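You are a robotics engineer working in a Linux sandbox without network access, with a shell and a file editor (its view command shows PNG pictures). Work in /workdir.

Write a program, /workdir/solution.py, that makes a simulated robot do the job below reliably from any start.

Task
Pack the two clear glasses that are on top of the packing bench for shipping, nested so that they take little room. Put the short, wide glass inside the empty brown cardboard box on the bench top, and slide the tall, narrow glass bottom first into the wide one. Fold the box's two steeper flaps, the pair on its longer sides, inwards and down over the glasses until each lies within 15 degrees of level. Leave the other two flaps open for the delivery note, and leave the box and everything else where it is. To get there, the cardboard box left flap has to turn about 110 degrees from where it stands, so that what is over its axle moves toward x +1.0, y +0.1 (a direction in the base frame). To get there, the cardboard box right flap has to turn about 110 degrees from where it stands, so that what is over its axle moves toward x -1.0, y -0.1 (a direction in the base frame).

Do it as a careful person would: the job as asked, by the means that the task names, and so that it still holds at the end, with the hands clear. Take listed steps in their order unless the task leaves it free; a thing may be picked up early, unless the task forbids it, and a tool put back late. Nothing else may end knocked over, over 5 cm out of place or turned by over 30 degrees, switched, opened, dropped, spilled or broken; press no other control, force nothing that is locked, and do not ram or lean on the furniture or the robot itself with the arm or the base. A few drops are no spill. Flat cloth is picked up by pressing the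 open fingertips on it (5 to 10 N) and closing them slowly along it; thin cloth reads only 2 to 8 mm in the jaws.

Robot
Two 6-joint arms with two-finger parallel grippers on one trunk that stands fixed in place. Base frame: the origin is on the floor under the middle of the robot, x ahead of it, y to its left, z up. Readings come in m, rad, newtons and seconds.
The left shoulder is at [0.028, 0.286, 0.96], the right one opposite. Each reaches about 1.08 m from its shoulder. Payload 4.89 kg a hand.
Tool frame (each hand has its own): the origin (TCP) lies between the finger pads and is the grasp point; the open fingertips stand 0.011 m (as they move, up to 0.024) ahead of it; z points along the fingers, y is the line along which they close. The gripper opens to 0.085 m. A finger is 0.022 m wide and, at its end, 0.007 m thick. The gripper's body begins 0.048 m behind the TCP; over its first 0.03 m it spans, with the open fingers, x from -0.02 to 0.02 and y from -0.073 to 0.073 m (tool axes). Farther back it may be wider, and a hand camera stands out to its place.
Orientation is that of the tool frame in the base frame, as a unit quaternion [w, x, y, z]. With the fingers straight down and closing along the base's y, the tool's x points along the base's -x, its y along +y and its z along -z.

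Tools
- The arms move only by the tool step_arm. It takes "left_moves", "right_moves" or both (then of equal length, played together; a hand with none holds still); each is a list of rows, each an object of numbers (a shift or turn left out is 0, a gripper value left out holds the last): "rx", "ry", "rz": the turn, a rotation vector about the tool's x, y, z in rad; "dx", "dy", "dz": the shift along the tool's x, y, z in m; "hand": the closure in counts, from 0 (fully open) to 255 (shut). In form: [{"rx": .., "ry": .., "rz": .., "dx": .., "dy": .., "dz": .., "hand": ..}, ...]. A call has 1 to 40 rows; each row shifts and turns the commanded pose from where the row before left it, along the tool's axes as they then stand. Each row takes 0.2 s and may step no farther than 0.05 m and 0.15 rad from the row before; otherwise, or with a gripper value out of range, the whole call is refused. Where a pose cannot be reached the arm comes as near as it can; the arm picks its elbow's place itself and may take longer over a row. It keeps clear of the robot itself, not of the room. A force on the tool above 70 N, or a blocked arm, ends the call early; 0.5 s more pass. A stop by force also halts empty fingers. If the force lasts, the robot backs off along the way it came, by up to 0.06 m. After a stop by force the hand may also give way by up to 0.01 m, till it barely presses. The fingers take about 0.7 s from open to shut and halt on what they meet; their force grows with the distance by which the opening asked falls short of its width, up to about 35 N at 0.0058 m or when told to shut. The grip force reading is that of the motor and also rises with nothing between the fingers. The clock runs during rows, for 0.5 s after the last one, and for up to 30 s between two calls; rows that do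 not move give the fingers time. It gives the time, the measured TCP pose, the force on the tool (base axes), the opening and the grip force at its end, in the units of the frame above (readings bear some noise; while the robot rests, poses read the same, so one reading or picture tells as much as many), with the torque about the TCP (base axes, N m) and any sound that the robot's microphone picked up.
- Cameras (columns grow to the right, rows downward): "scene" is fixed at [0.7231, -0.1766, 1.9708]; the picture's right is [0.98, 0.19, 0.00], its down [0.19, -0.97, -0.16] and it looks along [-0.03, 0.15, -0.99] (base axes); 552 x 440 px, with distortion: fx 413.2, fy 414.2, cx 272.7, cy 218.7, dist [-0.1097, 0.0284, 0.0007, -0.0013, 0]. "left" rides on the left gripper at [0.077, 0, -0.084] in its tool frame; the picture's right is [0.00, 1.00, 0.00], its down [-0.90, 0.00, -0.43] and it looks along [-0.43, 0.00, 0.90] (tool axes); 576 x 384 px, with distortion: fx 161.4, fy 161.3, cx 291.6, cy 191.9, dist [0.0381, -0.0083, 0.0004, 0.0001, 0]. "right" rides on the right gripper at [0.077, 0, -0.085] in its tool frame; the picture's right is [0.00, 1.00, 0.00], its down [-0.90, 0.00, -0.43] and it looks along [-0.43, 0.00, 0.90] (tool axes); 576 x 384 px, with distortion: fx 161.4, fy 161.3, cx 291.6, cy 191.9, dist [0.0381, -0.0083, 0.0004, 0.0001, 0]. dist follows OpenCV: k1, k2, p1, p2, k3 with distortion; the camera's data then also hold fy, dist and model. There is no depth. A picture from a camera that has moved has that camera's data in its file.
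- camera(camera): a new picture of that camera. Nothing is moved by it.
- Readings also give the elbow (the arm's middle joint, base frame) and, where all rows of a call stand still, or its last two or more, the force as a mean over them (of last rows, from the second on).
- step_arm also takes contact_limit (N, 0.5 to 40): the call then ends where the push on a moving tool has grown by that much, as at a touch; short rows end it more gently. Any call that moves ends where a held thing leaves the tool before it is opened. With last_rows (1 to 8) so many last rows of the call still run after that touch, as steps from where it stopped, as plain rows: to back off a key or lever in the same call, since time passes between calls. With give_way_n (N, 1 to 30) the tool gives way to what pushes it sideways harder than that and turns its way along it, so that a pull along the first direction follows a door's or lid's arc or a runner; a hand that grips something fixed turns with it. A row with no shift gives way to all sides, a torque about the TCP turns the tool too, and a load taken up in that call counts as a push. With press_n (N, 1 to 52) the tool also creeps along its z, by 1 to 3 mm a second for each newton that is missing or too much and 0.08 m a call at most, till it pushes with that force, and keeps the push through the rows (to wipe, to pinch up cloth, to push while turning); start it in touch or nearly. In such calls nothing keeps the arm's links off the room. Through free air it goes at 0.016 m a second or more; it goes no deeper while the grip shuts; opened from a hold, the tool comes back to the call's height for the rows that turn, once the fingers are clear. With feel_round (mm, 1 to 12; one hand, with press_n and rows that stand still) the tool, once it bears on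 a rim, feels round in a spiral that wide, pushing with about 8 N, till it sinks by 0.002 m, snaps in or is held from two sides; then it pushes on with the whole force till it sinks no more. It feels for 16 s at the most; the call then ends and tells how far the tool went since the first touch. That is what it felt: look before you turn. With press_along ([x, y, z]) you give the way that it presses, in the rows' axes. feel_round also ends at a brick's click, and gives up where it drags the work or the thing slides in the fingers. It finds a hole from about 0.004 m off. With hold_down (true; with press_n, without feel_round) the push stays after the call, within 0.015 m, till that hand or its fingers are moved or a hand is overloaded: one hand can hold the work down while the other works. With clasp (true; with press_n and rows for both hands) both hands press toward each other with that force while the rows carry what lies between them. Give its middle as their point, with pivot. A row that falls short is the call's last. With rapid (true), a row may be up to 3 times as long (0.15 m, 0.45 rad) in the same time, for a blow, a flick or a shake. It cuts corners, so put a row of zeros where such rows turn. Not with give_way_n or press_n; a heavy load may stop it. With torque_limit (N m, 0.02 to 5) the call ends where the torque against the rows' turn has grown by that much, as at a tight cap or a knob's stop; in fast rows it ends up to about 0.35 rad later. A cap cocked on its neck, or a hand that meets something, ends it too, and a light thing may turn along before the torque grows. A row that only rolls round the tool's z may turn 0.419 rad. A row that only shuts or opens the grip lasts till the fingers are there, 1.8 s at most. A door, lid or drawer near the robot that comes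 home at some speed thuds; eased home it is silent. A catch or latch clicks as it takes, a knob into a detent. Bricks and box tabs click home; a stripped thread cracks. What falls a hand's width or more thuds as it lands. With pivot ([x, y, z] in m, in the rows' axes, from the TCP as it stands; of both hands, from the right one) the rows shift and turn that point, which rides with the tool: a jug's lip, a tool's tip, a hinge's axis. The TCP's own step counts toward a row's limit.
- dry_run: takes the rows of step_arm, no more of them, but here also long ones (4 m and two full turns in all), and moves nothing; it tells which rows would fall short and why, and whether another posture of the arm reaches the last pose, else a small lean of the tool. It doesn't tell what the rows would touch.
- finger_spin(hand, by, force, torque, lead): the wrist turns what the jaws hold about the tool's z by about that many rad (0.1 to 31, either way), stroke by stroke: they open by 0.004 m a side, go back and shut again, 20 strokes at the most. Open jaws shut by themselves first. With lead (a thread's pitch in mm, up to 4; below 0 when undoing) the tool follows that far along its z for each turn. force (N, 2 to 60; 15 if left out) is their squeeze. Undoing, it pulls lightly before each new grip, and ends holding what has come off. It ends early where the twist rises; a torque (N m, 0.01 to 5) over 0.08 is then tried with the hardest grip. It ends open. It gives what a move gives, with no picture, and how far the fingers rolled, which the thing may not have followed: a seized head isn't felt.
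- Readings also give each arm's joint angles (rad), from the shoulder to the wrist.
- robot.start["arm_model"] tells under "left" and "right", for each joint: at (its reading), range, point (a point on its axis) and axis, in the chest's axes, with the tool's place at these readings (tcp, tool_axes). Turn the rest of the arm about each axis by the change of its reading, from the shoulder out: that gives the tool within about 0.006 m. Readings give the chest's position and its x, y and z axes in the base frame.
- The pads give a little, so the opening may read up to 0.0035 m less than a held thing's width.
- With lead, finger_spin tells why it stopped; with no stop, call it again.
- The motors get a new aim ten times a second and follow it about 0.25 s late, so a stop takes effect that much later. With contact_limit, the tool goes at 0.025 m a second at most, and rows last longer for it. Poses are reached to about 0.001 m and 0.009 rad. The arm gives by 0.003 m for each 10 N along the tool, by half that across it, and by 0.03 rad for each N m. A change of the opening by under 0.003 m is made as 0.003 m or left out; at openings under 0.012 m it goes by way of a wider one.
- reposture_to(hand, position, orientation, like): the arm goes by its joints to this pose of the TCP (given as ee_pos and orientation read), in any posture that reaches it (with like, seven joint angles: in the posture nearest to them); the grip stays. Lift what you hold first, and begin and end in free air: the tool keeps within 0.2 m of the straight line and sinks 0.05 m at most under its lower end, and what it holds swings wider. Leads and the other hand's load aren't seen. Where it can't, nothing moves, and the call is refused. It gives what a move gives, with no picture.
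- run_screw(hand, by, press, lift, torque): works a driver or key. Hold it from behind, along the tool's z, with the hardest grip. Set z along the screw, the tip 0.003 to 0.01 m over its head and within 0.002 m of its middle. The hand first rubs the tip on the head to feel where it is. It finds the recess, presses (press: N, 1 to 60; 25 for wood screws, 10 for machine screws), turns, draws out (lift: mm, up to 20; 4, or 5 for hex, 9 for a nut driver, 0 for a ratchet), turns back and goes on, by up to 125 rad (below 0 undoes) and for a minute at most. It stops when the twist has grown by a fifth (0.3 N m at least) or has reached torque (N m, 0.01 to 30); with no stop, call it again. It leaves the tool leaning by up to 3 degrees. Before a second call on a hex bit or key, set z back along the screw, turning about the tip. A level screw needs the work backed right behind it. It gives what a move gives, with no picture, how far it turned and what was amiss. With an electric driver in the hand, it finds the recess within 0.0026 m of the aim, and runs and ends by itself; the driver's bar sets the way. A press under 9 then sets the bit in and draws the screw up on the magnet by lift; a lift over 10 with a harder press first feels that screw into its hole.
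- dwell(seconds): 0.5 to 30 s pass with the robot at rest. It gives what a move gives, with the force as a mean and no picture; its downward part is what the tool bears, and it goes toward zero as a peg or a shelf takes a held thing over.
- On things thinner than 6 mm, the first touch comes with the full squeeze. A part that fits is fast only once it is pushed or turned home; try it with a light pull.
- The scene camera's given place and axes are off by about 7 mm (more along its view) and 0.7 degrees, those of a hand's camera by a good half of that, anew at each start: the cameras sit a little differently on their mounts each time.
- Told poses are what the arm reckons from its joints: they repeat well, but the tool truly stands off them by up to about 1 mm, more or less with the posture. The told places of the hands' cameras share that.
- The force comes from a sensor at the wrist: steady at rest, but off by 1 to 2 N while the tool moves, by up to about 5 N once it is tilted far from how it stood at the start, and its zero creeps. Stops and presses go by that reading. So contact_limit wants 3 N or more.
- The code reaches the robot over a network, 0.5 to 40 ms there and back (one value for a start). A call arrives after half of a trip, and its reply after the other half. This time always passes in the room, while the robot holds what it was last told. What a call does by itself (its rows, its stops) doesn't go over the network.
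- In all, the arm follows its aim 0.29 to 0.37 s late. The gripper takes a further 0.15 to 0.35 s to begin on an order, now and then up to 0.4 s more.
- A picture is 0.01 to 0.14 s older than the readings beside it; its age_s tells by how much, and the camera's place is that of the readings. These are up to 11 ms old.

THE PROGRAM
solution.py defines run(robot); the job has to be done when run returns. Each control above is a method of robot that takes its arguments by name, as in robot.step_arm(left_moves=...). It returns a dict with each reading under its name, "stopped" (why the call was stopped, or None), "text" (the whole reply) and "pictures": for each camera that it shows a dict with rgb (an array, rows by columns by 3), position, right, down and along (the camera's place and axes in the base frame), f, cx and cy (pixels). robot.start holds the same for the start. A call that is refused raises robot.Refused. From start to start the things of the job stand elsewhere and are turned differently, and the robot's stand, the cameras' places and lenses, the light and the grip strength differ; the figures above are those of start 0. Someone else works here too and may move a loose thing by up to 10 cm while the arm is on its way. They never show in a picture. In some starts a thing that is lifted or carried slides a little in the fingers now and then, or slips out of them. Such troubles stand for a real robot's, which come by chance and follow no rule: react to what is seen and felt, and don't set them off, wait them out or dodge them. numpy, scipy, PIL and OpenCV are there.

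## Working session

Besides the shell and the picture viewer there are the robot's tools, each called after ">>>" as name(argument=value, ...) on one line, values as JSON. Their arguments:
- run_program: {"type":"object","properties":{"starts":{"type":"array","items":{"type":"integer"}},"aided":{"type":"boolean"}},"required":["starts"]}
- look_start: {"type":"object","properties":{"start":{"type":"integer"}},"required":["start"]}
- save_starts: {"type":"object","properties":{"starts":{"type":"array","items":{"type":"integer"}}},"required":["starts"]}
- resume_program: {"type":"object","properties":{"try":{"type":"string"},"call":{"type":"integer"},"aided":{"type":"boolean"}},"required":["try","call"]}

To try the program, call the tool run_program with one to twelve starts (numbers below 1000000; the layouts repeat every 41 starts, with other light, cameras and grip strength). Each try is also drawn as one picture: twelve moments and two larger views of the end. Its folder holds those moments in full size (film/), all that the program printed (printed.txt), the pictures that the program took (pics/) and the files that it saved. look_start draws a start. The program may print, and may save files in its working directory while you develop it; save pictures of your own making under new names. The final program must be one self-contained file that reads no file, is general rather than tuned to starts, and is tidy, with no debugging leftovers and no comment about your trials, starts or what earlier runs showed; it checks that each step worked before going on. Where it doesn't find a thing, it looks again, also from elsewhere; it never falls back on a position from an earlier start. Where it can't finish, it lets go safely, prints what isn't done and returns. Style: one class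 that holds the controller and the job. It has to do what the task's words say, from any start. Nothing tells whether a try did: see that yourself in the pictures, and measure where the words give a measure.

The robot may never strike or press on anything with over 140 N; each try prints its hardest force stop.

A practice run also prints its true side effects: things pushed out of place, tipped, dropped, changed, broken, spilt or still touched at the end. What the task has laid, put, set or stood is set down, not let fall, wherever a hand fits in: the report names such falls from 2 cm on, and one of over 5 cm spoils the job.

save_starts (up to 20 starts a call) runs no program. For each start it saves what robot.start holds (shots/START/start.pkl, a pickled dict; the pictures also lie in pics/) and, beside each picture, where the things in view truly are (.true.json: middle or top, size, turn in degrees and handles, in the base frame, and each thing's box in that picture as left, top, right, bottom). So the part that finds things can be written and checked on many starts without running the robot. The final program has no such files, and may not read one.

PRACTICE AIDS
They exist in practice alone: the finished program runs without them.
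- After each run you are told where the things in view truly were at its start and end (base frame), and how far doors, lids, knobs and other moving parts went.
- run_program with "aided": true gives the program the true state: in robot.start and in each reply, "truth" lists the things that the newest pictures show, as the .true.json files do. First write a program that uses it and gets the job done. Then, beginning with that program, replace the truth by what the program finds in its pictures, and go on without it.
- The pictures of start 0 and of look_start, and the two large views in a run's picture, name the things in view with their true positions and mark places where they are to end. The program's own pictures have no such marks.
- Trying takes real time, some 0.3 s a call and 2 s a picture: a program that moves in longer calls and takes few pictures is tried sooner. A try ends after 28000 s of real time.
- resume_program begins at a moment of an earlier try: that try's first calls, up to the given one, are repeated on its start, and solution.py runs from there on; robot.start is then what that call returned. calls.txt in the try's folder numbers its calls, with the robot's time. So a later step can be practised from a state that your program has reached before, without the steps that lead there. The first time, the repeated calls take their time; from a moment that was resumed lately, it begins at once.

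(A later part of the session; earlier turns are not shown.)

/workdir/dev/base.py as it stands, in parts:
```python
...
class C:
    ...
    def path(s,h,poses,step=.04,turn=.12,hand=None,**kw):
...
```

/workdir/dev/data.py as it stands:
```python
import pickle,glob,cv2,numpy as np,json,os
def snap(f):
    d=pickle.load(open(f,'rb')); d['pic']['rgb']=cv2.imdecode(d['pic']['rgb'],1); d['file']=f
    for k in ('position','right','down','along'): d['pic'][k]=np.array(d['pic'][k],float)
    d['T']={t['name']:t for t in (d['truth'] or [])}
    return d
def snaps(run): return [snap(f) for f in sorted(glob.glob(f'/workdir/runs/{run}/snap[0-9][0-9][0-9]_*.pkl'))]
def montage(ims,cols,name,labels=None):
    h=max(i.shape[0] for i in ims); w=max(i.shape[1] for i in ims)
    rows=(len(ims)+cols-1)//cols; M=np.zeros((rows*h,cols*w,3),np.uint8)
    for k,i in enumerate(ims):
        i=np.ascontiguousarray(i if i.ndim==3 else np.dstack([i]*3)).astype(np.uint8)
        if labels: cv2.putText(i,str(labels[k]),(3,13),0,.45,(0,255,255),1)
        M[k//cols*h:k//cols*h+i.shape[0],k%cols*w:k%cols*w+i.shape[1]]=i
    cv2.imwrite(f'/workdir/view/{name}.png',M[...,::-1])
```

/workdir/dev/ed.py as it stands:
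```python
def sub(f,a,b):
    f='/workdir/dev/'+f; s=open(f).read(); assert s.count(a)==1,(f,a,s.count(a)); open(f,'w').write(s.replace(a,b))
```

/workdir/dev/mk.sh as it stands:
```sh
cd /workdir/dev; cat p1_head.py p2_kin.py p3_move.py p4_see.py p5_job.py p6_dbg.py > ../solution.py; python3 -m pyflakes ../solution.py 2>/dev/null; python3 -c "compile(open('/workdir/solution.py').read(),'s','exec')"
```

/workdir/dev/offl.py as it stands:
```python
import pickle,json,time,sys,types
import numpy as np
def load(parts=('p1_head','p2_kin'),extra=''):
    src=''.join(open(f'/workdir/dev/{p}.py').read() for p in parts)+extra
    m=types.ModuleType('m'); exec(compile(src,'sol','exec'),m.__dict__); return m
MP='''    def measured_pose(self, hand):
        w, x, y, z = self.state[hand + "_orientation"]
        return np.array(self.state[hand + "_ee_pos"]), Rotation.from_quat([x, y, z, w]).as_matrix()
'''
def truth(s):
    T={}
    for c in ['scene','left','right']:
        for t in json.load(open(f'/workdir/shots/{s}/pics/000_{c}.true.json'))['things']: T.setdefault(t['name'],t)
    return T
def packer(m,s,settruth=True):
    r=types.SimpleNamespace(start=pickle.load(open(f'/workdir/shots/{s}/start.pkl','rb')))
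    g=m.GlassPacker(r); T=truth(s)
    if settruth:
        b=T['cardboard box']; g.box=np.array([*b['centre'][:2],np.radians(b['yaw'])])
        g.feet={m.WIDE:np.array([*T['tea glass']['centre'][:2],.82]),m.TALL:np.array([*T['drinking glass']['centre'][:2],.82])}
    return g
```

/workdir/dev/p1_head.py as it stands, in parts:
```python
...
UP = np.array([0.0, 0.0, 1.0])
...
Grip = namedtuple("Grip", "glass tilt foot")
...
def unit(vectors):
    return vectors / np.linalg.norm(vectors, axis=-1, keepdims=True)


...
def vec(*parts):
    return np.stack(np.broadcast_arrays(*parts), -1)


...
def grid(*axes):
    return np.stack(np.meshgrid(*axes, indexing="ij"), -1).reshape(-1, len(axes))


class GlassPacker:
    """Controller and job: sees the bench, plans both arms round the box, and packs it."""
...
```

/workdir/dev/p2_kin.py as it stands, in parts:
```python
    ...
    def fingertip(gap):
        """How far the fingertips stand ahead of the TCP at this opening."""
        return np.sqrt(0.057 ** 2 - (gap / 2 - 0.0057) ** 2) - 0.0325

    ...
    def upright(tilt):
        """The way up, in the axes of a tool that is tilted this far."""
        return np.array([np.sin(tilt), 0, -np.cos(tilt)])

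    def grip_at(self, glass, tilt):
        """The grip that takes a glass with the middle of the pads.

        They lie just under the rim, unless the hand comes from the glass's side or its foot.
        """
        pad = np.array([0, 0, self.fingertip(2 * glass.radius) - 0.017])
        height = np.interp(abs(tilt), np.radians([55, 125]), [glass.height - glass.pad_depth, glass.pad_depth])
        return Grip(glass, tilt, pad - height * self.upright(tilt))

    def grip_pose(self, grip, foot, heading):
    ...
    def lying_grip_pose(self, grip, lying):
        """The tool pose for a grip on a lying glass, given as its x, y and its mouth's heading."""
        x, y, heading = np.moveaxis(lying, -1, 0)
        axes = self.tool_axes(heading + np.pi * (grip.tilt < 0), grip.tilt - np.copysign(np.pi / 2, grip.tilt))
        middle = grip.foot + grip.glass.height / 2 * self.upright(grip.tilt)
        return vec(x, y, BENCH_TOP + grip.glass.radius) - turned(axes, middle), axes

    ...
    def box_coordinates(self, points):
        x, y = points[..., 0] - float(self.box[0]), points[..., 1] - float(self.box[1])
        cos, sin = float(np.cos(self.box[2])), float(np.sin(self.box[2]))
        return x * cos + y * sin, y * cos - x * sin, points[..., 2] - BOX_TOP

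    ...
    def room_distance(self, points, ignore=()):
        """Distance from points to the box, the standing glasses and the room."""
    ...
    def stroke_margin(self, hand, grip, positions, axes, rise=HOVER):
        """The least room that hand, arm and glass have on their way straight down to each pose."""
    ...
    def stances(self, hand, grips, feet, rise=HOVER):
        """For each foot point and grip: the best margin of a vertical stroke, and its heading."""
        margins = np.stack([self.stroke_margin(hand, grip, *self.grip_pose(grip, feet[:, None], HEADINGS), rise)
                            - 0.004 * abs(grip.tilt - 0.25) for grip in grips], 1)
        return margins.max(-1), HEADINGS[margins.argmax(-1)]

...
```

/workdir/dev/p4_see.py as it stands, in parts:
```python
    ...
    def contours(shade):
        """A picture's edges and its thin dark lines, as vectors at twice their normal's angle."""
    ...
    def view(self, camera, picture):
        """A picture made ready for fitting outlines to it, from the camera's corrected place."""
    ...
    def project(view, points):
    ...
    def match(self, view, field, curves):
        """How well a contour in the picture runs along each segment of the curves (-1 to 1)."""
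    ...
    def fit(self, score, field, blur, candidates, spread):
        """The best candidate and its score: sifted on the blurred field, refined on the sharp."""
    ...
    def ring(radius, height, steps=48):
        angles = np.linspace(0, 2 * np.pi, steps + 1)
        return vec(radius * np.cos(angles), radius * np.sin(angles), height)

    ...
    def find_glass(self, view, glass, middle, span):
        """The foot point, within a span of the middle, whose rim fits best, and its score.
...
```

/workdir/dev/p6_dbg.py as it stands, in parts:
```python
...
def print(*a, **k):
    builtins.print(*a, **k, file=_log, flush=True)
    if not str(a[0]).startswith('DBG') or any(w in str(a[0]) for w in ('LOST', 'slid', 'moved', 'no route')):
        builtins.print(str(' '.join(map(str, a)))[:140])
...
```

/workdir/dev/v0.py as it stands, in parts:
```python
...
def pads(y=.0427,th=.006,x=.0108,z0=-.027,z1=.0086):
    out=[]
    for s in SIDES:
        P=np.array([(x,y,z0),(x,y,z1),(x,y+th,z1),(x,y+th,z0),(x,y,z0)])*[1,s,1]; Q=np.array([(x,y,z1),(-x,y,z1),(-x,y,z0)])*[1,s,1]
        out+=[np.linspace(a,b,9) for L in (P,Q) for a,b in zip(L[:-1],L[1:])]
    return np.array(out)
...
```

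>>> run_program(starts=[46,48,50,53,57,59], aided=true)

```text
start 46: the program ran to its end; ended at 194 s after 93 calls; force stops 0; side effects: none; picture: runs/014_start46/film.png
truly, at the start (base frame, m): tea glass middle [0.835, -0.12, 0.866], turned -165.0 degrees; cardboard box middle [0.884, 0.155, 0.906], turned 179.0 degrees; drinking glass middle [0.642, -0.159, 0.879], turned 76.0 degrees; cardboard box left flap middle [1.012, 0.153, 1.048], turned to 25.0 degrees (shut -90.0, open 60.0); cardboard box right flap middle [0.756, 0.157, 1.048], turned to 25.0 degrees (shut -90.0, open 60.0)
truly, at the end (base frame, m): tea glass middle [0.835, -0.12, 0.866], turned -165.0 degrees; cardboard box middle [0.884, 0.155, 0.906], turned 179.0 degrees; drinking glass middle [0.723, -0.34, 0.879], turned 45.0 degrees; cardboard box left flap middle [1.012, 0.153, 1.048], turned to 25.0 degrees (shut -90.0, open 60.0); cardboard box right flap middle [0.756, 0.157, 1.048], turned to 25.0 degrees (shut -90.0, open 60.0); cardboard box back flap middle [0.881, -0.019, 1.027], turned to 60.0 degrees (shut -90.0, open 60.0); dispatch tray middle [0.81, -0.67, 0.85], turned -90.0 degrees
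truly, parts that move: cardboard box left flap turns from -90 (shut) to 60 (open) degrees: 25 at the start, 25 to 25 on the way, 25 at the end; cardboard box right flap turns from -90 (shut) to 60 (open) degrees: 25 at the start, 25 to 25 on the way, 25 at the end; cardboard box back flap turns from -90 (shut) to 60 (open) degrees: 60 at the start, 60 to 60 on the way, 60 at the end; cardboard box front flap turns from -90 (shut) to 60 (open) degrees: 60 at the start, 60 to 60 on the way, 60 at the end; brackets drawer slides from 0 (shut) to 312 (open) mm: 0 at the start, 0 to 0 on the way, 0 at the end; hire remotes drawer slides from 0 (shut) to 312 (open) mm: 0 at the start, 0 to 0 on the way, 0 at the end
glass drinking glass left 55.0
regrip right 130.0 0.017
regrip right 130.0 0.017
regrip right -90.0 0.017
regrip right -55.0 0.017
stood [ 0.72349983 -0.33993841  0.82      ]

start 48: the program ran to its end; ended at 173 s after 83 calls; force stops 0; side effects: glass tipped; picture: runs/014_start48/film.png
truly, at the start (base frame, m): tea glass middle [0.798, -0.309, 0.866], turned -103.0 degrees; cardboard box middle [0.89, 0.026, 0.906], turned -74.0 degrees; drinking glass middle [0.921, -0.351, 0.879], turned 133.0 degrees; cardboard box left flap middle [0.855, 0.149, 1.048], turned to 25.0 degrees (shut -90.0, open 60.0); cardboard box right flap middle [0.925, -0.097, 1.048], turned to 25.0 degrees (shut -90.0, open 60.0); cardboard box front flap middle [0.722, -0.022, 1.027], turned to 60.0 degrees (shut -90.0, open 60.0)
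truly, at the end (base frame, m): tea glass middle [0.798, -0.309, 0.866], turned -103.0 degrees; cardboard box middle [0.89, 0.026, 0.906], turned -74.0 degrees; drinking glass middle [0.853, -0.415, 0.851], turned 176.0 degrees; cardboard box left flap middle [0.855, 0.149, 1.048], turned to 25.0 degrees (shut -90.0, open 60.0); cardboard box right flap middle [0.925, -0.097, 1.048], turned to 25.0 degrees (shut -90.0, open 60.0); hire remotes drawer middle [0.768, -0.453, 0.719], slid to 0.0 (shut 0.0, open 0.312); dispatch tray middle [0.81, -0.621, 0.85], turned -90.0 degrees; video adaptor middle [1.146, -0.407, 0.828], turned 147.0 degrees; boxed hdmi lead middle [1.09, -0.62, 0.845], turned -88.0 degrees; cardboard box front flap middle [0.722, -0.022, 1.027], turned to 60.0 degrees (shut -90.0, open 60.0)
truly, parts that move: cardboard box left flap turns from -90 (shut) to 60 (open) degrees: 25 at the start, 25 to 25 on the way, 25 at the end; cardboard box right flap turns from -90 (shut) to 60 (open) degrees: 25 at the start, 25 to 25 on the way, 25 at the end; cardboard box front flap turns from -90 (shut) to 60 (open) degrees: 60 at the start, 60 to 60 on the way, 60 at the end; cardboard box back flap turns from -90 (shut) to 60 (open) degrees: 60 at the start, 60 to 60 on the way, 60 at the end; hire remotes drawer slides from 0 (shut) to 312 (open) mm: 0 at the start, 0 to 0 on the way, 0 at the end; brackets drawer slides from 0 (shut) to 312 (open) mm: 0 at the start, 0 to 0 on the way, 0 at the end
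glass drinking glass right 55.0
regrip right -55.0 0.017
regrip right 45.0 0.018
DBG LOST touch 0.020943499915639152
regrip right 45.0 0.018
got False 0.0
DBG LOST touch -0.008256500084360852
regrip right 90.0 0.012
got False 0.0

start 50: the program ran to its end; ended at 103 s after 50 calls; force stops 0; side effects: none; picture: runs/014_start50/film.png
truly, at the start (base frame, m): tea glass middle [0.833, -0.321, 0.866], turned -72.0 degrees; cardboard box middle [0.822, 0.092, 0.906], turned 13.0 degrees; drinking glass middle [0.709, -0.212, 0.879], turned 124.0 degrees; cardboard box left flap middle [0.697, 0.064, 1.048], turned to 25.0 degrees (shut -90.0, open 60.0); cardboard box right flap middle [0.947, 0.12, 1.048], turned to 25.0 degrees (shut -90.0, open 60.0); cardboard box back flap middle [0.784, 0.262, 1.027], turned to 60.0 degrees (shut -90.0, open 60.0)
truly, at the end (base frame, m): tea glass middle [0.945, -0.449, 0.866], turned -35.0 degrees; cardboard box middle [0.822, 0.092, 0.906], turned 13.0 degrees; drinking glass middle [0.709, -0.212, 0.879], turned 124.0 degrees; cardboard box left flap middle [0.697, 0.064, 1.048], turned to 25.0 degrees (shut -90.0, open 60.0); cardboard box right flap middle [0.947, 0.12, 1.048], turned to 25.0 degrees (shut -90.0, open 60.0); hire remotes drawer middle [0.768, -0.503, 0.719], slid to 0.0 (shut 0.0, open 0.312); cardboard box front flap middle [0.86, -0.078, 1.027], turned to 60.0 degrees (shut -90.0, open 60.0); dispatch tray middle [0.81, -0.67, 0.85], turned -90.0 degrees; video adaptor middle [1.146, -0.457, 0.828], turned 147.0 degrees; boxed hdmi lead middle [1.09, -0.67, 0.845], turned -88.0 degrees
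truly, parts that move: cardboard box left flap turns from -90 (shut) to 60 (open) degrees: 25 at the start, 25 to 25 on the way, 25 at the end; cardboard box right flap turns from -90 (shut) to 60 (open) degrees: 25 at the start, 25 to 25 on the way, 25 at the end; cardboard box back flap turns from -90 (shut) to 60 (open) degrees: 60 at the start, 60 to 60 on the way, 60 at the end; cardboard box front flap turns from -90 (shut) to 60 (open) degrees: 60 at the start, 60 to 60 on the way, 60 at the end; hire remotes drawer slides from 0 (shut) to 312 (open) mm: 0 at the start, 0 to 0 on the way, 0 at the end; brackets drawer slides from 0 (shut) to 312 (open) mm: 0 at the start, 0 to 0 on the way, 0 at the end
glass tea glass right 45.0
DBG LOST touch 0.01824751014146353
regrip right 90.0 0.018
regrip right -55.0 0.017
no travel

start 53: the program ran to its end; ended at 190 s after 94 calls; force stops 0; side effects: none; picture: runs/014_start53/film.png
truly, at the start (base frame, m): tea glass middle [0.951, -0.29, 0.866], turned 85.0 degrees; cardboard box middle [0.775, 0.139, 0.906], turned 136.0 degrees; drinking glass middle [0.667, -0.303, 0.879], turned -69.0 degrees; cardboard box left flap middle [0.867, 0.051, 1.048], turned to 25.0 degrees (shut -90.0, open 60.0); cardboard box right flap middle [0.683, 0.227, 1.048], turned to 25.0 degrees (shut -90.0, open 60.0); cardboard box back flap middle [0.655, 0.013, 1.027], turned to 60.0 degrees (shut -90.0, open 60.0)
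truly, at the end (base frame, m): tea glass middle [0.81, -0.307, 0.866], turned 176.0 degrees; cardboard box middle [0.775, 0.139, 0.906], turned 136.0 degrees; drinking glass middle [0.667, -0.303, 0.879], turned -69.0 degrees; cardboard box left flap middle [0.867, 0.051, 1.048], turned to 25.0 degrees (shut -90.0, open 60.0); cardboard box right flap middle [0.683, 0.227, 1.048], turned to 25.0 degrees (shut -90.0, open 60.0); hire remotes drawer middle [0.768, -0.403, 0.719], slid to 0.0 (shut 0.0, open 0.312); dispatch tray middle [0.81, -0.572, 0.85], turned -90.0 degrees; video adaptor middle [1.146, -0.357, 0.828], turned 147.0 degrees; cardboard box back flap middle [0.655, 0.013, 1.027], turned to 60.0 degrees (shut -90.0, open 60.0); boxed hdmi lead middle [1.09, -0.57, 0.845], turned -88.0 degrees
truly, parts that move: cardboard box left flap turns from -90 (shut) to 60 (open) degrees: 25 at the start, 25 to 25 on the way, 25 at the end; cardboard box right flap turns from -90 (shut) to 60 (open) degrees: 25 at the start, 25 to 25 on the way, 25 at the end; cardboard box back flap turns from -90 (shut) to 60 (open) degrees: 60 at the start, 60 to 60 on the way, 60 at the end; hire remotes drawer slides from 0 (shut) to 312 (open) mm: 0 at the start, 0 to 0 on the way, 0 at the end; brackets drawer slides from 0 (shut) to 312 (open) mm: 0 at the start, 0 to 0 on the way, 0 at the end; cardboard box front flap turns from -90 (shut) to 60 (open) degrees: 60 at the start, 60 to 60 on the way, 60 at the end
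glass tea glass right 55.0
regrip right -45.0 0.015
DBG LOST touch 0.0236475101414636
regrip right -55.0 0.018
got False 0.0796
regrip right -55.0 0.015
regrip right -55.0 0.021
stood [ 0.80529168 -0.30591163  0.82      ]

start 57: the program crashed; ended at 34 s after 18 calls; force stops 0; side effects: none; picture: runs/014_start57/film.png
truly, at the start (base frame, m): tea glass middle [0.984, -0.256, 0.866], turned 8.0 degrees; cardboard box middle [0.829, 0.085, 0.906], turned 107.0 degrees; drinking glass middle [0.771, -0.296, 0.879], turned 126.0 degrees; cardboard box left flap middle [0.866, -0.037, 1.048], turned to 25.0 degrees (shut -90.0, open 60.0); cardboard box right flap middle [0.792, 0.207, 1.048], turned to 25.0 degrees (shut -90.0, open 60.0); cardboard box back flap middle [0.662, 0.035, 1.027], turned to 60.0 degrees (shut -90.0, open 60.0)
truly, at the end (base frame, m): tea glass middle [0.984, -0.256, 0.866], turned 8.0 degrees; cardboard box middle [0.829, 0.085, 0.906], turned 107.0 degrees; drinking glass middle [0.771, -0.296, 0.879], turned 126.0 degrees; cardboard box left flap middle [0.866, -0.037, 1.048], turned to 25.0 degrees (shut -90.0, open 60.0); cardboard box right flap middle [0.792, 0.207, 1.048], turned to 25.0 degrees (shut -90.0, open 60.0); video adaptor middle [1.146, -0.357, 0.828], turned 147.0 degrees; boxed hdmi lead middle [1.09, -0.57, 0.845], turned -88.0 degrees; hire remotes drawer middle [0.768, -0.403, 0.719], slid to 0.0 (shut 0.0, open 0.312); cardboard box front flap middle [0.996, 0.135, 1.027], turned to 60.0 degrees (shut -90.0, open 60.0); dispatch tray middle [0.81, -0.57, 0.85], turned -90.0 degrees; cardboard box back flap middle [0.662, 0.035, 1.027], turned to 60.0 degrees (shut -90.0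, open 60.0)
truly, parts that move: cardboard box left flap turns from -90 (shut) to 60 (open) degrees: 25 at the start, 25 to 25 on the way, 25 at the end; cardboard box right flap turns from -90 (shut) to 60 (open) degrees: 25 at the start, 25 to 25 on the way, 25 at the end; cardboard box back flap turns from -90 (shut) to 60 (open) degrees: 60 at the start, 60 to 60 on the way, 60 at the end; cardboard box front flap turns from -90 (shut) to 60 (open) degrees: 60 at the start, 60 to 60 on the way, 60 at the end; hire remotes drawer slides from 0 (shut) to 312 (open) mm: 0 at the start, 0 to 0 on the way, 0 at the end
glass tea glass right -55.0
DBG LOST sight short wide glass
Traceback (most recent call last):
  File "solution.py", line 1170, in run
    GlassPacker(robot).run()
    ~~~~~~~~~~~~~~~~~~~~~~^^
  File "solution.py", line 1207, in _run
    if self.approach(hand,grip,heading) and self.take(hand,grip,heading): break
       ~~~~~~~~~~~~~^^^^^^^^^^^^^^^^^^^
  File "solution.py", line 1019, in approach
    position, axes = self.grip_pose(grip, self.feet[grip.glass], heading)
                                          ~~~~~~~~~^^^^^^^^^^^^
KeyError: Glass(name='short wide glass', radius=0.0395, rim=0.0384, height=0.092, heel=(0.034, 0.007), pad_depth=0.015)

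start 59: the program ran to its end; ended at 179 s after 96 calls; force stops 0; side effects: none; picture: runs/014_start59/film.png
truly, at the start (base frame, m): tea glass middle [0.923, -0.308, 0.866], turned 170.0 degrees; cardboard box middle [0.786, 0.025, 0.906], turned 62.0 degrees; drinking glass middle [0.7, -0.353, 0.879], turned 16.0 degrees; cardboard box left flap middle [0.725, -0.088, 1.048], turned to 25.0 degrees (shut -90.0, open 60.0); cardboard box right flap middle [0.847, 0.138, 1.048], turned to 25.0 degrees (shut -90.0, open 60.0); cardboard box back flap middle [0.632, 0.108, 1.027], turned to 60.0 degrees (shut -90.0, open 60.0)
truly, at the end (base frame, m): tea glass middle [0.923, -0.308, 0.866], turned 170.0 degrees; cardboard box middle [0.786, 0.025, 0.906], turned 62.0 degrees; drinking glass middle [0.978, -0.443, 0.879], turned -111.0 degrees; cardboard box left flap middle [0.725, -0.088, 1.048], turned to 25.0 degrees (shut -90.0, open 60.0); cardboard box right flap middle [0.847, 0.138, 1.048], turned to 25.0 degrees (shut -90.0, open 60.0); video adaptor middle [1.146, -0.407, 0.828], turned 147.0 degrees; boxed hdmi lead middle [1.09, -0.62, 0.845], turned -88.0 degrees; dispatch tray middle [0.811, -0.617, 0.85], turned -90.0 degrees; cardboard box front flap middle [0.94, -0.058, 1.027], turned to 60.0 degrees (shut -90.0, open 60.0); hire remotes drawer middle [0.768, -0.453, 0.719], slid to 0.0 (shut 0.0, open 0.312)
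truly, parts that move: cardboard box left flap turns from -90 (shut) to 60 (open) degrees: 25 at the start, 25 to 25 on the way, 25 at the end; cardboard box right flap turns from -90 (shut) to 60 (open) degrees: 25 at the start, 25 to 25 on the way, 25 at the end; cardboard box back flap turns from -90 (shut) to 60 (open) degrees: 60 at the start, 60 to 60 on the way, 60 at the end; cardboard box front flap turns from -90 (shut) to 60 (open) degrees: 60 at the start, 60 to 60 on the way, 60 at the end; hire remotes drawer slides from 0 (shut) to 312 (open) mm: 0 at the start, 0 to 0 on the way, 0 at the end; brackets drawer slides from 0 (shut) to 312 (open) mm: 0 at the start, 0 to 0 on the way, 0 at the end
glass drinking glass right 45.0
regrip right 55.0 0.017
regrip right 45.0 0.018
regrip right 45.0 0.018
DBG LOST touch 0.0244434999156391
regrip right 45.0 0.012
got False 0.0624
DBG glass moved tall narrow glass right [ 0.96 -0.4   0.82] [ 0.978 -0.442  0.82 ]
stood [ 0.97791489 -0.44157226  0.82      ]
```

```bash
cd /workdir/dev; cat > lyd.py <<'E'
from data import *
from offl import load
import re,types
def dataset():
    D=[]
    for r in sorted(glob.glob('/workdir/runs/01[34]_*')):
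        heads=[]
        for l in open(r+'/log.txt'):
            m=re.match(r'DBG laid (\d+) (\w+ glass) \[(.*?)\]',l)
            if m: heads.append((int(m[1]),float(m[3].split(',')[2])))
        if not heads:
            n=0
            for l in open(r+'/log.txt'):
                m=re.match(r'DBG   look (\d+)',l)
                if m: n=int(m[1])
                m=re.match(r'laid \[(.*?)\]',l)
                if m: heads.append((n,float(m[1].split()[2])))
        S=snaps(os.path.basename(r))
        for n,h in heads:
            for k in (n-1,n,n+1,n+2):
                if k>len(S): continue
                s=S[k-1]
                for name in ('tea glass','drinking glass'):
                    t=s['T'].get(name)
                    if t and t['centre'][2]<(.862 if name[0]=='t' else .855) and s['held'] is None:
                        y=np.radians(t['yaw']+90); y+=np.pi*(np.cos(y-h)<0)
                        if abs(np.sin(y-h))>.3: y=h
                        D.append(dict(s=s,name=name,pose=np.r_[t['centre'][:2],y],kind=['after','scene','pause','hover'][k-n+1],run=os.path.basename(r),k=k))
    return D
def setup(m,s):
    g=m.GlassPacker.__new__(m.GlassPacker)
    g.state=s['state']; g.aim=s['aim']; e=s['est']; g.box=e['box']; g.flaps=dict(e['flaps']); g.mount=dict(e['mount']); g.scene_shift=e['shift']
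    g.feet={x:e['feet'][x.name] for x in m.GLASSES if x.name in e['feet']}; g.random=np.random.default_rng(0); g.held=None; g.held_pose=None; g.measured=set()
    g.calibrate=lambda v:None
    return g,g.view(s['name'],s['pic'])
if __name__=='__main__':
    D=dataset(); print(len(D)); 
    m=load(('p1_head','p2_kin','p3_move','p4_see'))
    ims=[]
    for d in D:
        if d['kind']!='scene': continue
        g,v=setup(m,d['s']); x,y=g.project(v,np.r_[d['pose'][:2],.852]); x,y=int(x),int(y)
        im=cv2.copyMakeBorder(d['s']['pic']['rgb'],40,40,40,40,0)[y:y+80,x:x+80]
        ims.append(cv2.resize(im,None,fx=2.4,fy=2.4,interpolation=cv2.INTER_CUBIC))
    montage(ims,7,'m')
E
python3 lyd.py
```

```text
104
```

View /workdir/view/m.png

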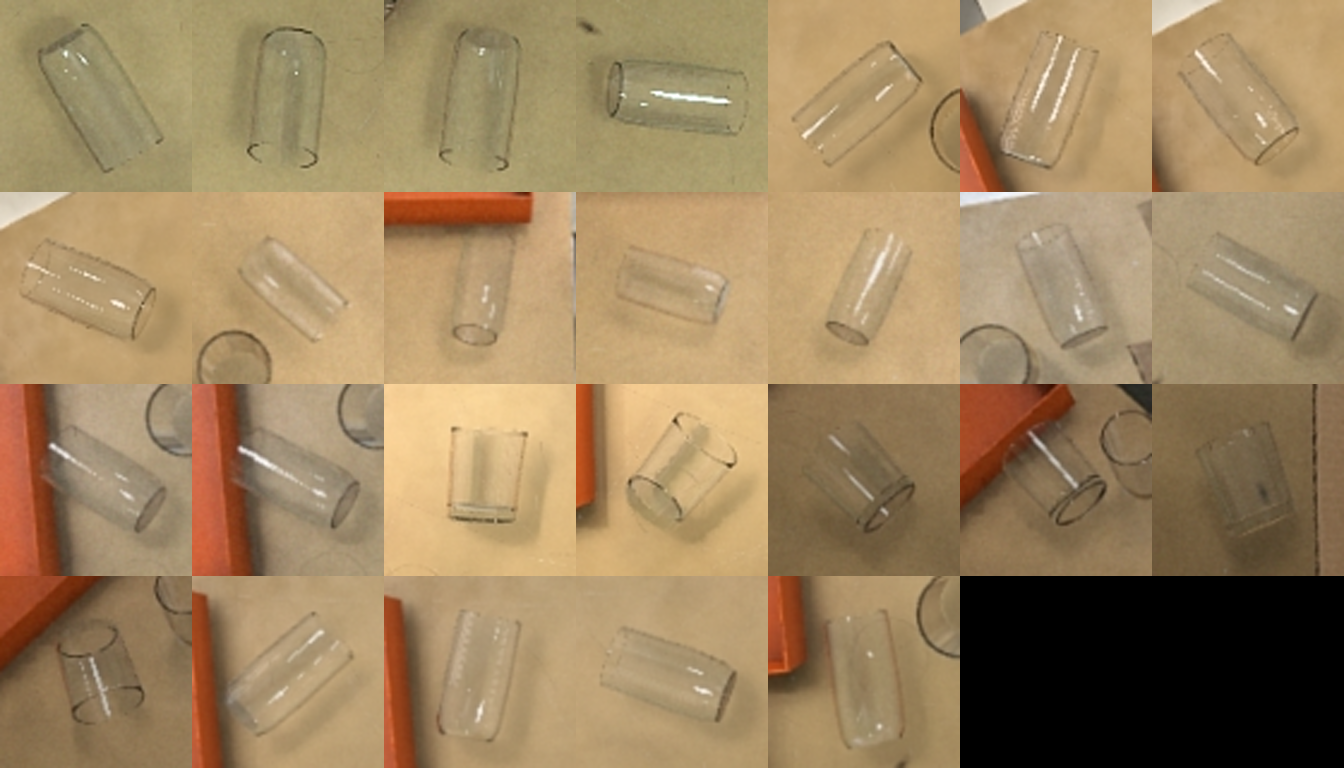

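```bash
cd /workdir/dev; cat > ly1.py <<'E'
from lyd import *
D=dataset(); m=load(('p1_head','p2_kin','p3_move','p4_see')); UP=m.UP
for name,G in (('drinking glass',m.TALL),('tea glass',m.WIDE)):
    V=[(d,)+setup(m,d['s']) for d in D if d['name']==name and d['kind'] in('hover','pause')]
    print(name,len(V))
    rs=np.arange(.02,.044,.0005)
    for h in np.r_[np.linspace(0.004,G.height-.004,9)]:
        acc=np.zeros((2,len(rs)))
        for d,g,v in V:
            c=np.array(d['s']['T'][name]['centre']); a=m.vec(np.cos(d['pose'][2]),np.sin(d['pose'][2]),0); n=m.unit(np.cross(a,c-v.position))
            ray=c-v.position; ray-=a*(ray@a); dist=np.linalg.norm(ray); ray/=dist
            s=rs/dist
            cur=np.array([[[c+a*(h-G.height/2+e)+r*(sg*n*np.sqrt(1-q*q)-ray*q) for e in(-.003,0,.003)] for sg in(-1,1)] for r,q in zip(rs,s)])
            acc+=[g.match(v,f,cur).mean((1,2)) for f in (v.edges,v.lines)]
        acc/=len(V); print(' side',round(h,3),[(rs[a.argmax()].round(4),a.max().round(2)) for a in acc])
    for h0 in (0,G.height):
        best=[]
        for h in h0+np.arange(-.004,.016,.001)*(1 if h0==0 else -1):
            acc=np.zeros((2,len(rs)))
            for d,g,v in V:
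                c=np.array(d['s']['T'][name]['centre']); a=m.vec(np.cos(d['pose'][2]),np.sin(d['pose'][2]),0); t=np.linspace(0,2*np.pi,33)[:,None]
                cur=c+a*(h-G.height/2)+rs[:,None,None]*(np.cos(t)*UP+np.sin(t)*np.cross(UP,a))
                acc+=[g.match(v,f,cur).mean(1) for f in (v.edges,v.lines)]
            acc/=len(V); best.append((h,acc))
        for k in (0,1):
            h,acc=max(best,key=lambda b:b[1][k].max()); print(' ring',k,round(h,3),rs[acc[k].argmax()].round(4),acc[k].max().round(2))
E
python3 ly1.py | sed 's/np.float64//g'
```

```text
drinking glass 40
 side 0.004 [((0.0295), (0.48)), ((0.0275), (0.21))]
 side 0.018 [((0.0315), (0.54)), ((0.03), (0.28))]
 side 0.032 [((0.032), (0.52)), ((0.0305), (0.3))]
 side 0.045 [((0.0315), (0.51)), ((0.03), (0.29))]
 side 0.059 [((0.0315), (0.5)), ((0.03), (0.29))]
 side 0.073 [((0.0315), (0.51)), ((0.03), (0.27))]
 side 0.086 [((0.031), (0.5)), ((0.0295), (0.27))]
 side 0.1 [((0.028), (0.49)), ((0.029), (0.28))]
 side 0.114 [((0.03), (0.55)), ((0.029), (0.33))]
 ring 0 0.001 0.0275 0.28
 ring 1 0.001 0.026 0.17
 ring 0 0.12 0.029 0.42
 ring 1 0.118 0.0295 0.29
tea glass 12
 side 0.004 [((0.036), (0.11)), ((0.0355), (0.04))]
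 side 0.014 [((0.0365), (0.22)), ((0.035), (0.12))]
 side 0.025 [((0.0365), (0.3)), ((0.0345), (0.14))]
 side 0.036 [((0.0325), (0.38)), ((0.0345), (0.19))]
 side 0.046 [((0.0375), (0.45)), ((0.035), (0.19))]
 side 0.056 [((0.034), (0.45)), ((0.036), (0.21))]
 side 0.067 [((0.0355), (0.42)), ((0.0365), (0.17))]
 side 0.078 [((0.037), (0.3)), ((0.0375), (0.12))]
 side 0.088 [((0.026), (0.13)), ((0.02), (0.08))]
 ring 0 0.011 0.0305 0.29
 ring 1 0.012 0.0345 0.15
 ring 0 0.092 0.04 0.11
 ring 1 0.091 0.041 0.07
```

```bash
cd /workdir/dev; cat > ly2.py <<'E'
from lyd import *
import sys,time
D=dataset(); m=load(('p1_head','p2_kin','p3_move','p4_see')); UP=m.UP; vec=m.vec; unit=m.unit; grid=m.grid
def find_lying(self, view, glass, middle, span, P):
    heel_radius, heel_height = glass.heel
    half = glass.height / 2
    ends = np.array([self.ring(0.83 * glass.radius, -half, 16), self.ring(glass.rim, half, 16)])
    side = np.linspace([heel_radius, heel_height - half], [glass.rim, half], 7)
    def score(field, poses):
        centres = vec(poses[:, 0], poses[:, 1], m.BENCH_TOP + glass.radius)
        along = vec(np.cos(poses[:, 2]), np.sin(poses[:, 2]), 0)
        limb = unit(np.cross(along, centres - view.position))
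        axes = np.stack([limb, np.cross(along, limb), along], 1)[:, None]
        sides = vec(np.outer(m.SIDES, side[:, 0]), 0, side[:, 1])
        s = self.match(view, field, centres[:, None, None] + sides @ axes).mean(-1)
        e = self.match(view, field, centres[:, None, None] + ends @ axes).mean(-1)
        return P[1]*s.min(-1) + P[2]*s.mean(-1) + (1-P[1]-P[2])*e.mean(-1)
    pixel = np.linalg.norm(middle - view.position) / view.lens[0]
    steps = (np.arange(-reach, reach, 0.005) for reach in span)
    poses = middle*[1,1,0] + grid(*steps, np.radians(np.arange(0, 180, 9)))
    field=P[0]*view.edges+(1-P[0])*view.lines
    pose,_=self.fit(score, field, 1.0, poses, np.array([0.003, 0.003, 0.06]))
    near=grid(*[np.linspace(-.006,.006,7)]*2,[0,np.pi])
    return self.fit(score, field, 0.5, pose+near, np.array([0.002, 0.002, 0.05]))
kinds=sys.argv[1].split(','); span=float(sys.argv[2])
for P in eval(sys.argv[3]):
    out=[]; t=time.time()
    for d in D:
        if d['kind'] not in kinds: continue
        g,v=setup(m,d['s']); G=m.TALL if d['name'][0]=='d' else m.WIDE
        p,sc=find_lying(g,v,G,np.r_[d['pose'][:2]+[.0013,.0021],.82],(span,span),P)
        e=np.linalg.norm(p[:2]-d['pose'][:2])*1e3; a=np.degrees((p[2]-d['pose'][2]+np.pi)%(2*np.pi)-np.pi)
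        out.append(f"{G.name[0]}{sc:.2f}"+('' if e<9 and abs(a)<8 else f"(flip)" if e<12 and abs(a)>170 else f"({e:.0f},{a:.0f})"))
    print(P,round(time.time()-t),' '.join(out))
E
python3 ly2.py scene .2 "[(.5,.3,.2),(.2,.3,.2)]" & python3 ly2.py hover,pause,after .025 "[(.5,.3,.2),(.8,.3,.2),(.2,.3,.2)]"; wait
```

```text
(0.5, 0.3, 0.2) 7 t0.40 t0.36(flip) t0.34(flip) t0.36 t0.36(10,1) t0.32(10,-0) t0.36(10,-0) t0.35(9,1) t0.29(flip) t0.26(181,99) t0.32 t0.27(201,114) t0.35 t0.28(213,-44) t0.26(5,9) t0.25(6,123) s0.38 s0.24(12,11) s0.21(241,144) s0.27(98,-160) s0.28(157,-14) s0.33 t0.28 t0.29 t0.32(153,-88) t0.29
(0.2, 0.3, 0.2) 7 t0.40 t0.34 t0.33 t0.32 t0.38 t0.32(10,-0) t0.38(10,1) t0.36(9,1) t0.30 t0.22(183,-83) t0.32 t0.23(204,112) t0.30(201,-108) t0.27 t0.22(116,-45) t0.21(148,-115) s0.36 s0.25(25,17) s0.26 s0.25(99,-158) s0.26(108,-110) s0.33 t0.29 t0.30 t0.32 t0.27(flip)
(0.5, 0.3, 0.2) 5 t0.35 t0.30 t0.40 t0.43 t0.42 t0.52 t0.50 t0.49 t0.49 t0.46 t0.35 t0.34 t0.39 t0.35 t0.40 t0.36 t0.32 t0.40 t0.35 t0.50 t0.55 t0.52 t0.43 t0.54 t0.62 t0.50 t0.40 t0.35 t0.39 t0.33 t0.35 t0.42 t0.31 t0.35 t0.28(flip) t0.36 t0.49 t0.24 t0.37 t0.30 t0.45 t0.38 t0.41 t0.35 t0.17(30,-170) t0.16(10,-55) t0.33(2,121) t0.31(5,122) s0.29 s0.26(14,1) s0.30 s0.33(2,14) s0.31(2,16) s0.27(14,16) s0.37 s0.22 s0.31(13,7) s0.22(13,-63) s0.23(11,-152) s0.24(1,29) s0.21(13,-0) s0.25(flip) s0.21(15,175) s0.28(13,1) s0.22 s0.29(13,2) t0.41 t0.37 t0.53 t0.44 t0.49 t0.37 t0.38 t0.46 t0.38 t0.50 t0.45 t0.37
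(0.8, 0.3, 0.2) 5 t0.39 t0.31(flip) t0.42 t0.46 t0.46 t0.60 t0.59 t0.51 t0.57 t0.57 t0.39(flip) t0.37 t0.41(flip) t0.36 t0.43 t0.40 t0.35 t0.43 t0.39 t0.50 t0.59 t0.58 t0.47 t0.59 t0.66 t0.51 t0.43 t0.39 t0.40 t0.37 t0.39 t0.43 t0.39 t0.41 t0.30(flip) t0.38 t0.60 t0.28(flip) t0.42 t0.35 t0.51 t0.47 t0.45 t0.42 t0.21(32,-167) t0.22(6,122) t0.43(3,120) t0.43(3,121) s0.37 s0.29(14,-2) s0.39 s0.45(1,14) s0.35(2,15) s0.33(13,19) s0.48 s0.25(flip) s0.35(13,9) s0.34(13,28) s0.31(11,-153) s0.31(1,28) s0.28(13,-0) s0.31(12,-1) s0.31(12,1) s0.33(11,1) s0.24 s0.33(11,0) t0.49 t0.44 t0.62 t0.53 t0.52 t0.45 t0.45 t0.52 t0.45 t0.55 t0.53 t0.46
(0.2, 0.3, 0.2) 5 t0.33 t0.30 t0.37 t0.39 t0.39 t0.45 t0.42 t0.47 t0.41 t0.37 t0.36 t0.32 t0.39 t0.37 t0.40 t0.32 t0.31 t0.39 t0.33 t0.52 t0.49 t0.47 t0.41 t0.49 t0.58 t0.49 t0.36 t0.33 t0.38 t0.31 t0.32 t0.41 t0.24 t0.30 t0.29 t0.34 t0.42 t0.21 t0.33 t0.27 t0.39 t0.24(22,-25) t0.32(20,6) t0.28 t0.16(27,178) t0.13(20,-56) t0.21(2,123) t0.23(5,122) s0.25(17,2) s0.29 s0.20 s0.22(2,15) s0.30(2,16) s0.25(14,15) s0.25 s0.21(13,7) s0.23 s0.19(13,-64) s0.17(10,-154) s0.20(13,28) s0.18(13,4) s0.18(flip) s0.20(13,1) s0.27(13,1) s0.21 s0.28(12,2) t0.31 t0.31 t0.44 t0.40 t0.46 t0.29 t0.30 t0.42 t0.23(25,154) t0.30(12,-179) t0.38 t0.28
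```

```bash
cd /workdir/dev; python3 - <<'E'
s=open('ly2.py').read()
s=s.replace("        p,sc=find_lying(g,v,G,np.r_[d['pose'][:2]+[.0013,.0021],.82],(span,span),P)\n","""        if d['kind']=='scene':
            b=[x for x in snaps(d['run'])[:4] if x['name']=='scene'][-1]; sh=v.shade-np.log(b['pic']['rgb'].astype(np.float32)+12)
            e,l=g.contours(P[3]*sh); v=v._replace(edges=e,lines=l)
            p,sc=find_lying(g,v,G,m.BENCH_MIDDLE,m.BENCH_SPAN,P)
            up=g.find_glass(setup(m,d['s'])[1],G,m.BENCH_MIDDLE,m.BENCH_SPAN)[1] if P[3]==2 else 0
        else: p,sc=find_lying(g,v,G,np.r_[d['pose'][:2]+[.0013,.0021],.82],(span,span),P); up=0
""").replace('out.append(f"{G.name[0]}{sc:.2f}"+','out.append(f"{G.name[0]}{sc:.2f}"+(f"/u{up:.2f}" if up else "")+').replace("e<9 and abs(a)<8","e<14 and abs(a)<10").replace('e<12 and','e<15 and')
s=s.replace("D=dataset();","D=dataset();").replace("; UP=m.UP;","; m.print=lambda *a:0; UP=m.UP;")
open('ly2.py','w').write(s)
E
python3 ly2.py scene .2 "[(.5,.3,.2,2),(.2,.3,.2,4)]" & python3 ly2.py scene .2 "[(.5,.3,.2,4),(.8,.3,.2,4)]"; wait
```

```text
(0.5, 0.3, 0.2, 4) 29 t0.54 t0.46(flip) t0.45 t0.46 t0.48 t0.46 t0.51 t0.42(flip) t0.40(flip) t0.40 t0.45(flip) t0.42 t0.47 t0.41 t0.30(17,-170) t0.30(2,121) s0.51 s0.35(13,15) s0.40(77,108) s0.35(225,126) s0.37(252,121) s0.44 t0.37 t0.37(19,179) t0.48 t0.48
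(0.8, 0.3, 0.2, 4) 30 t0.58 t0.50(flip) t0.46(flip) t0.49 t0.52 t0.47 t0.49 t0.47 t0.41(flip) t0.41 t0.45 t0.45 t0.48 t0.47 t0.49 t0.40(3,122) s0.57 s0.38 s0.45(72,107) s0.41(226,125) s0.43(256,119) s0.46 t0.34 t0.40(19,179) t0.49 t0.51
(0.5, 0.3, 0.2, 2) 35 t0.48/u0.29 t0.41/u0.34(flip) t0.39/u0.28 t0.40/u0.27 t0.43/u0.27 t0.41/u0.27 t0.44/u0.26 t0.38/u0.26(flip) t0.35/u0.29(flip) t0.34/u0.28 t0.39/u0.31 t0.36/u0.28 t0.41/u0.34 t0.37/u0.32 t0.26/u0.32(17,-170) t0.22/u0.35(59,-103) s0.46/u0.27 s0.30/u0.27(13,15) s0.35/u0.25(77,108) s0.33/u0.26(225,126) s0.33/u0.27(254,119) s0.39/u0.25 t0.33/u0.41 t0.32/u0.41(19,179) t0.41/u0.41 t0.42/u0.40
(0.2, 0.3, 0.2, 4) 30 t0.53 t0.43 t0.46 t0.42 t0.51 t0.49 t0.52 t0.40 t0.40 t0.39 t0.46 t0.38 t0.47 t0.37 t0.28(66,-52) t0.26(5,125) s0.46 s0.35(26,17) s0.38(78,109) s0.34(221,118) s0.35(252,122) s0.45 t0.43 t0.36 t0.48 t0.47
```

```bash
cd /workdir/dev; sed -i 's/g.contours(P\[3\]\*sh)/g.contours(P[3]*np.minimum(sh,P[4]))/' ly2.py
python3 ly2.py scene .2 "[(.5,.3,.2,4,0),(.5,.3,.2,4,.03)]" & python3 ly2.py scene .2 "[(.3,.3,.2,6,0),(.3,.1,.3,6,0.01)]"; wait
```

```text
(0.5, 0.3, 0.2, 4, 0) 29 t0.54 t0.45(flip) t0.44 t0.48 t0.51 t0.49 t0.49 t0.41(flip) t0.35(flip) t0.41 t0.42 t0.43 t0.47 t0.31 t0.36 t0.33(6,121) s0.32 s0.33(13,15) s0.18(18,95) s0.34(4,26) s0.34 s0.43 t0.32 t0.33(flip) t0.43 t0.46
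(0.5, 0.3, 0.2, 4, 0.03) 31 t0.54 t0.45(flip) t0.45 t0.48 t0.50 t0.51 t0.50 t0.43(flip) t0.36 t0.41 t0.43 t0.43 t0.47 t0.33 t0.38 t0.34(6,121) s0.39 s0.34(13,15) s0.18(20,94) s0.35(5,25) s0.35 s0.44 t0.34 t0.34(flip) t0.45 t0.46
(0.3, 0.3, 0.2, 6, 0) 31 t0.55 t0.45 t0.48 t0.48 t0.55 t0.55 t0.54 t0.44(flip) t0.39 t0.43 t0.46 t0.43 t0.50 t0.31 t0.34 t0.32(6,121) s0.36 s0.36(13,15) s0.20(17,95) s0.36(4,26) s0.37 s0.45 t0.37 t0.36 t0.46 t0.48
(0.3, 0.1, 0.3, 6, 0.01) 31 t0.51 t0.44 t0.44 t0.47 t0.49 t0.52 t0.50 t0.44 t0.34 t0.42 t0.43 t0.40 t0.49 t0.32 t0.35 t0.31(6,121) s0.39 s0.33(13,16) s0.24(17,95) s0.36(5,26) s0.30(434,112) s0.41 t0.32 t0.30 t0.43 t0.41
```

```bash
cd /workdir/dev; python3 - <<'E'
from ed import sub
sub('p2_kin.py','''    def grip_at(self, glass, tilt):
        """The grip that takes a glass with the middle of the pads.

        They lie just under the rim, unless the hand comes from the glass's side or its foot.
        """
        pad = np.array([0, 0, self.fingertip(2 * glass.radius) - 0.017])
        height = np.interp(abs(tilt), np.radians([55, 125]), [glass.height - glass.pad_depth, glass.pad_depth])
        return Grip(glass, tilt, pad - height * self.upright(tilt))
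''','''    def grip_at(self, glass, tilt, share=None):
        """The grip with the pads' middle just under the rim, or at a share of the glass's height."""
        pad = np.array([0, 0, self.fingertip(2 * glass.radius) - 0.017])
        height = glass.height - glass.pad_depth if share is None else share * glass.height
        return Grip(glass, tilt, pad - height * self.upright(tilt))
''')
E
cat > ly0.py <<'E'
from offl import *
m=load(('p1_head','p2_kin'),MP)
rng=np.random.default_rng(1)
res={}; up={}
for s in range(20):
    g=packer(m,s)
    for glass in m.GLASSES:
        f=g.feet[glass]
        P=np.c_[f[:2]+rng.normal(0,.09,(400,2)),rng.uniform(-np.pi,np.pi,400)]
        ax=m.vec(np.cos(P[:,2]),np.sin(P[:,2]),0); c=m.vec(P[:,0],P[:,1],.82+glass.radius)
        ok=(P[:,0]>.66)&(P[:,0]<1.1)&~(abs(np.array(g.box_coordinates(c)[:2]).T)<[m.HALF_U,m.HALF_V]).all(1)
        for k in (-.03,0,.03): ok&=g.room_distance(c+k*ax,(glass,))>glass.radius
        P=P[ok]
        M={}
        for h in m.HANDS:
            for t,sh in ((55,.8),(-55,.8),(-45,.8),(-70,.7),(90,.5),(-90,.5),(110,.3),(125,.2),(135,.2),(-125,.2)):
                gr=g.grip_at(glass,np.radians(t),sh)
                M[h,t]=g.stroke_margin(h,gr,*g.lying_grip_pose(gr,P))
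        for S in ((-55,),(-55,55),(-55,90,-90),(-55,90,-90,125),(-55,-45,90,-90,125,135),(-55,-45,-70,90,-90,110,125,135),(55,-55,90,-90,125,-125)):
            res.setdefault(S,[]).append((np.max([v for (h,t),v in M.items() if t in S],0)>0).mean())
        a=rng.uniform(0,2*np.pi,150); F=f+rng.uniform(.04,.1,(150,1))*m.vec(np.cos(a),np.sin(a),0)
        ok=(F[:,0]>.65)&(g.room_distance(F+.05*m.UP,(glass,))>glass.radius+.005)&~(abs(np.array(g.box_coordinates(F)[:2]).T)<[m.HALF_U,m.HALF_V]).all(1)
        F=F[ok]; T=np.arange(-70,71,5)
        V=np.max([g.stances(h,[g.grip_at(glass,t) for t in np.radians(T)],F)[0] for h in m.HANDS],0)
        for lo,hi in ((-10,55),(-10,70),(-55,55),(-70,70)):
            v=V[:,(T>=lo)&(T<=hi)].max(1); up.setdefault((glass.name[:4],lo,hi),[]).append([(v>x).mean() for x in (-.005,0,.005)])
for k,v in res.items(): print(k,np.mean(v).round(2),np.min(v).round(2))
for k,v in up.items(): print(k,np.mean(v,0).round(2),np.min(v,0).round(2))
E
time python3 ly0.py
```

```text
(-55,) 0.48 0.09
(-55, 55) 0.5 0.1
(-55, 90, -90) 0.71 0.11
(-55, 90, -90, 125) 0.79 0.17
(-55, -45, 90, -90, 125, 135) 0.81 0.18
(-55, -45, -70, 90, -90, 110, 125, 135) 0.82 0.27
(55, -55, 90, -90, 125, -125) 0.82 0.18
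('shor', -10, 55) [1.   0.92 0.9 ] [0.96 0.68 0.59]
('shor', -10, 70) [1.   0.95 0.93] [0.97 0.73 0.64]
('shor', -55, 55) [1.   0.98 0.97] [0.97 0.77 0.7 ]
('shor', -70, 70) [1.   0.98 0.97] [0.98 0.8  0.73]
('tall', -10, 55) [1.   1.   0.99] [1.   0.96 0.94]
('tall', -10, 70) [1. 1. 1.] [1.   1.   0.98]
('tall', -55, 55) [1. 1. 1.] [1.   1.   0.98]
('tall', -70, 70) [1. 1. 1.] [1.   1.   0.98]
real	1m8.280s
user	1m2.284s
sys	0m6.171s
```

```bash
cd /workdir/dev; cat > ly3.py <<'E'
from offl import *
import cv2
m=load(('p1_head','p2_kin'),MP)
T=np.arange(-55,71,10)
ims=[]
for s in (0,3,5,8,13,17):
    g=packer(m,s); glass=m.WIDE; f=g.feet[glass]
    xs=np.arange(.64,1.14,.02); ys=np.arange(-.4,.14,.02)
    F=m.vec(xs[:,None],ys,.82).reshape(-1,3)
    ok=(g.room_distance(F+.05*m.UP,(glass,))>glass.radius+.003)&~(abs(np.array(g.box_coordinates(F)[:2]).T)<[m.HALF_U,m.HALF_V]).all(1)
    V=np.max([g.stances(h,[g.grip_at(glass,t) for t in np.radians(T)],F)[0]+0.004*abs(np.radians(T)-.25) for h in m.HANDS],0)
    a=V[:,(T>=-10)&(T<=55)].max(1)>0; b=V[:,(T>=-35)&(T<=65)].max(1)>0; c=V.max(1)>0
    im=np.zeros((len(F),3),np.uint8); im[:]=(255,0,0); im[c]=(255,160,0); im[b]=(255,255,0); im[a]=(0,160,0); im[~ok]=80
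    im[np.linalg.norm(F-f,axis=1).argmin()]=255
    im=im.reshape(len(xs),len(ys),3).transpose(1,0,2)[::-1]
    ims.append(cv2.resize(im,None,fx=8,fy=8,interpolation=0))
from data import montage
montage(ims,6,'m',[0,3,5,8,13,17])
E
python3 ly3.py
```

```text
(no output)
```

View /workdir/view/m.png

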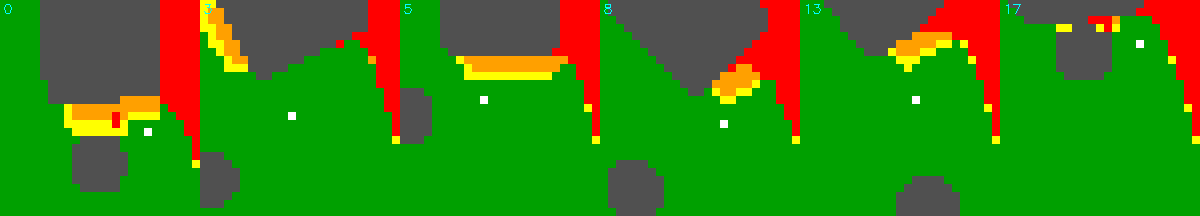

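```bash
cd /workdir/dev; cat > ly4.py <<'E'
from lyd import *
m=load(('p1_head','p2_kin','p3_move','p4_see')); m.print=lambda *a:0
ims=[];L=[]
for r in sorted(glob.glob('/workdir/runs/01[34]_*')):
    for s in snaps(os.path.basename(r)):
        if s['name']=='scene' or s['held'] or not s['tag'].startswith(('measure','glance')): continue
        A=s['aim'][s['name']][1]; tilt=np.degrees(np.arcsin(A[2,0]))
        if tilt>-30: continue
        g,v=setup(m,s)
        for name,G in (('drinking glass',m.TALL),('tea glass',m.WIDE)):
            t=s['T'].get(name)
            if not t or np.linalg.norm((t['centre']-s['aim'][s['name']][0])[:2])>.08: continue
            g.feet={}; c=np.r_[t['centre'][:2],.82]
            f,sc=g.find_glass(v,G,c,(.02,.02)); print(os.path.basename(r),s['tag'],round(tilt),name,round(sc,2),((f-c)*1e3).round(1))
            ims.append(s['pic']['rgb'][40:340,130:450]); L.append(f"{r[-7:]} {s['tag']}")
montage(ims[:8],4,'m',L)
E
python3 ly4.py
```

```text
013_start2 measure<approach -45 drinking glass 0.46 [0.1 0.1 0. ]
013_start44 measure<approach -45 drinking glass 0.54 [-0.3  0.1  0. ]
014_start46 measure<release -55 drinking glass 0.44 [ 0.6 -0.   0. ]
014_start53 measure<release -55 tea glass 0.41 [-4.7  1.   0. ]
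014_start57 glance<travel -42 tea glass 0.69 [-1.  -0.8  0. ]
014_start57 glance<travel -43 tea glass 0.67 [-0.8 -0.1  0. ]
014_start57 measure<approach -55 tea glass 0.38 [0.1 0.6 0. ]
014_start57 measure<approach -55 tea glass 0.63 [-1.1 -0.6  0. ]
```

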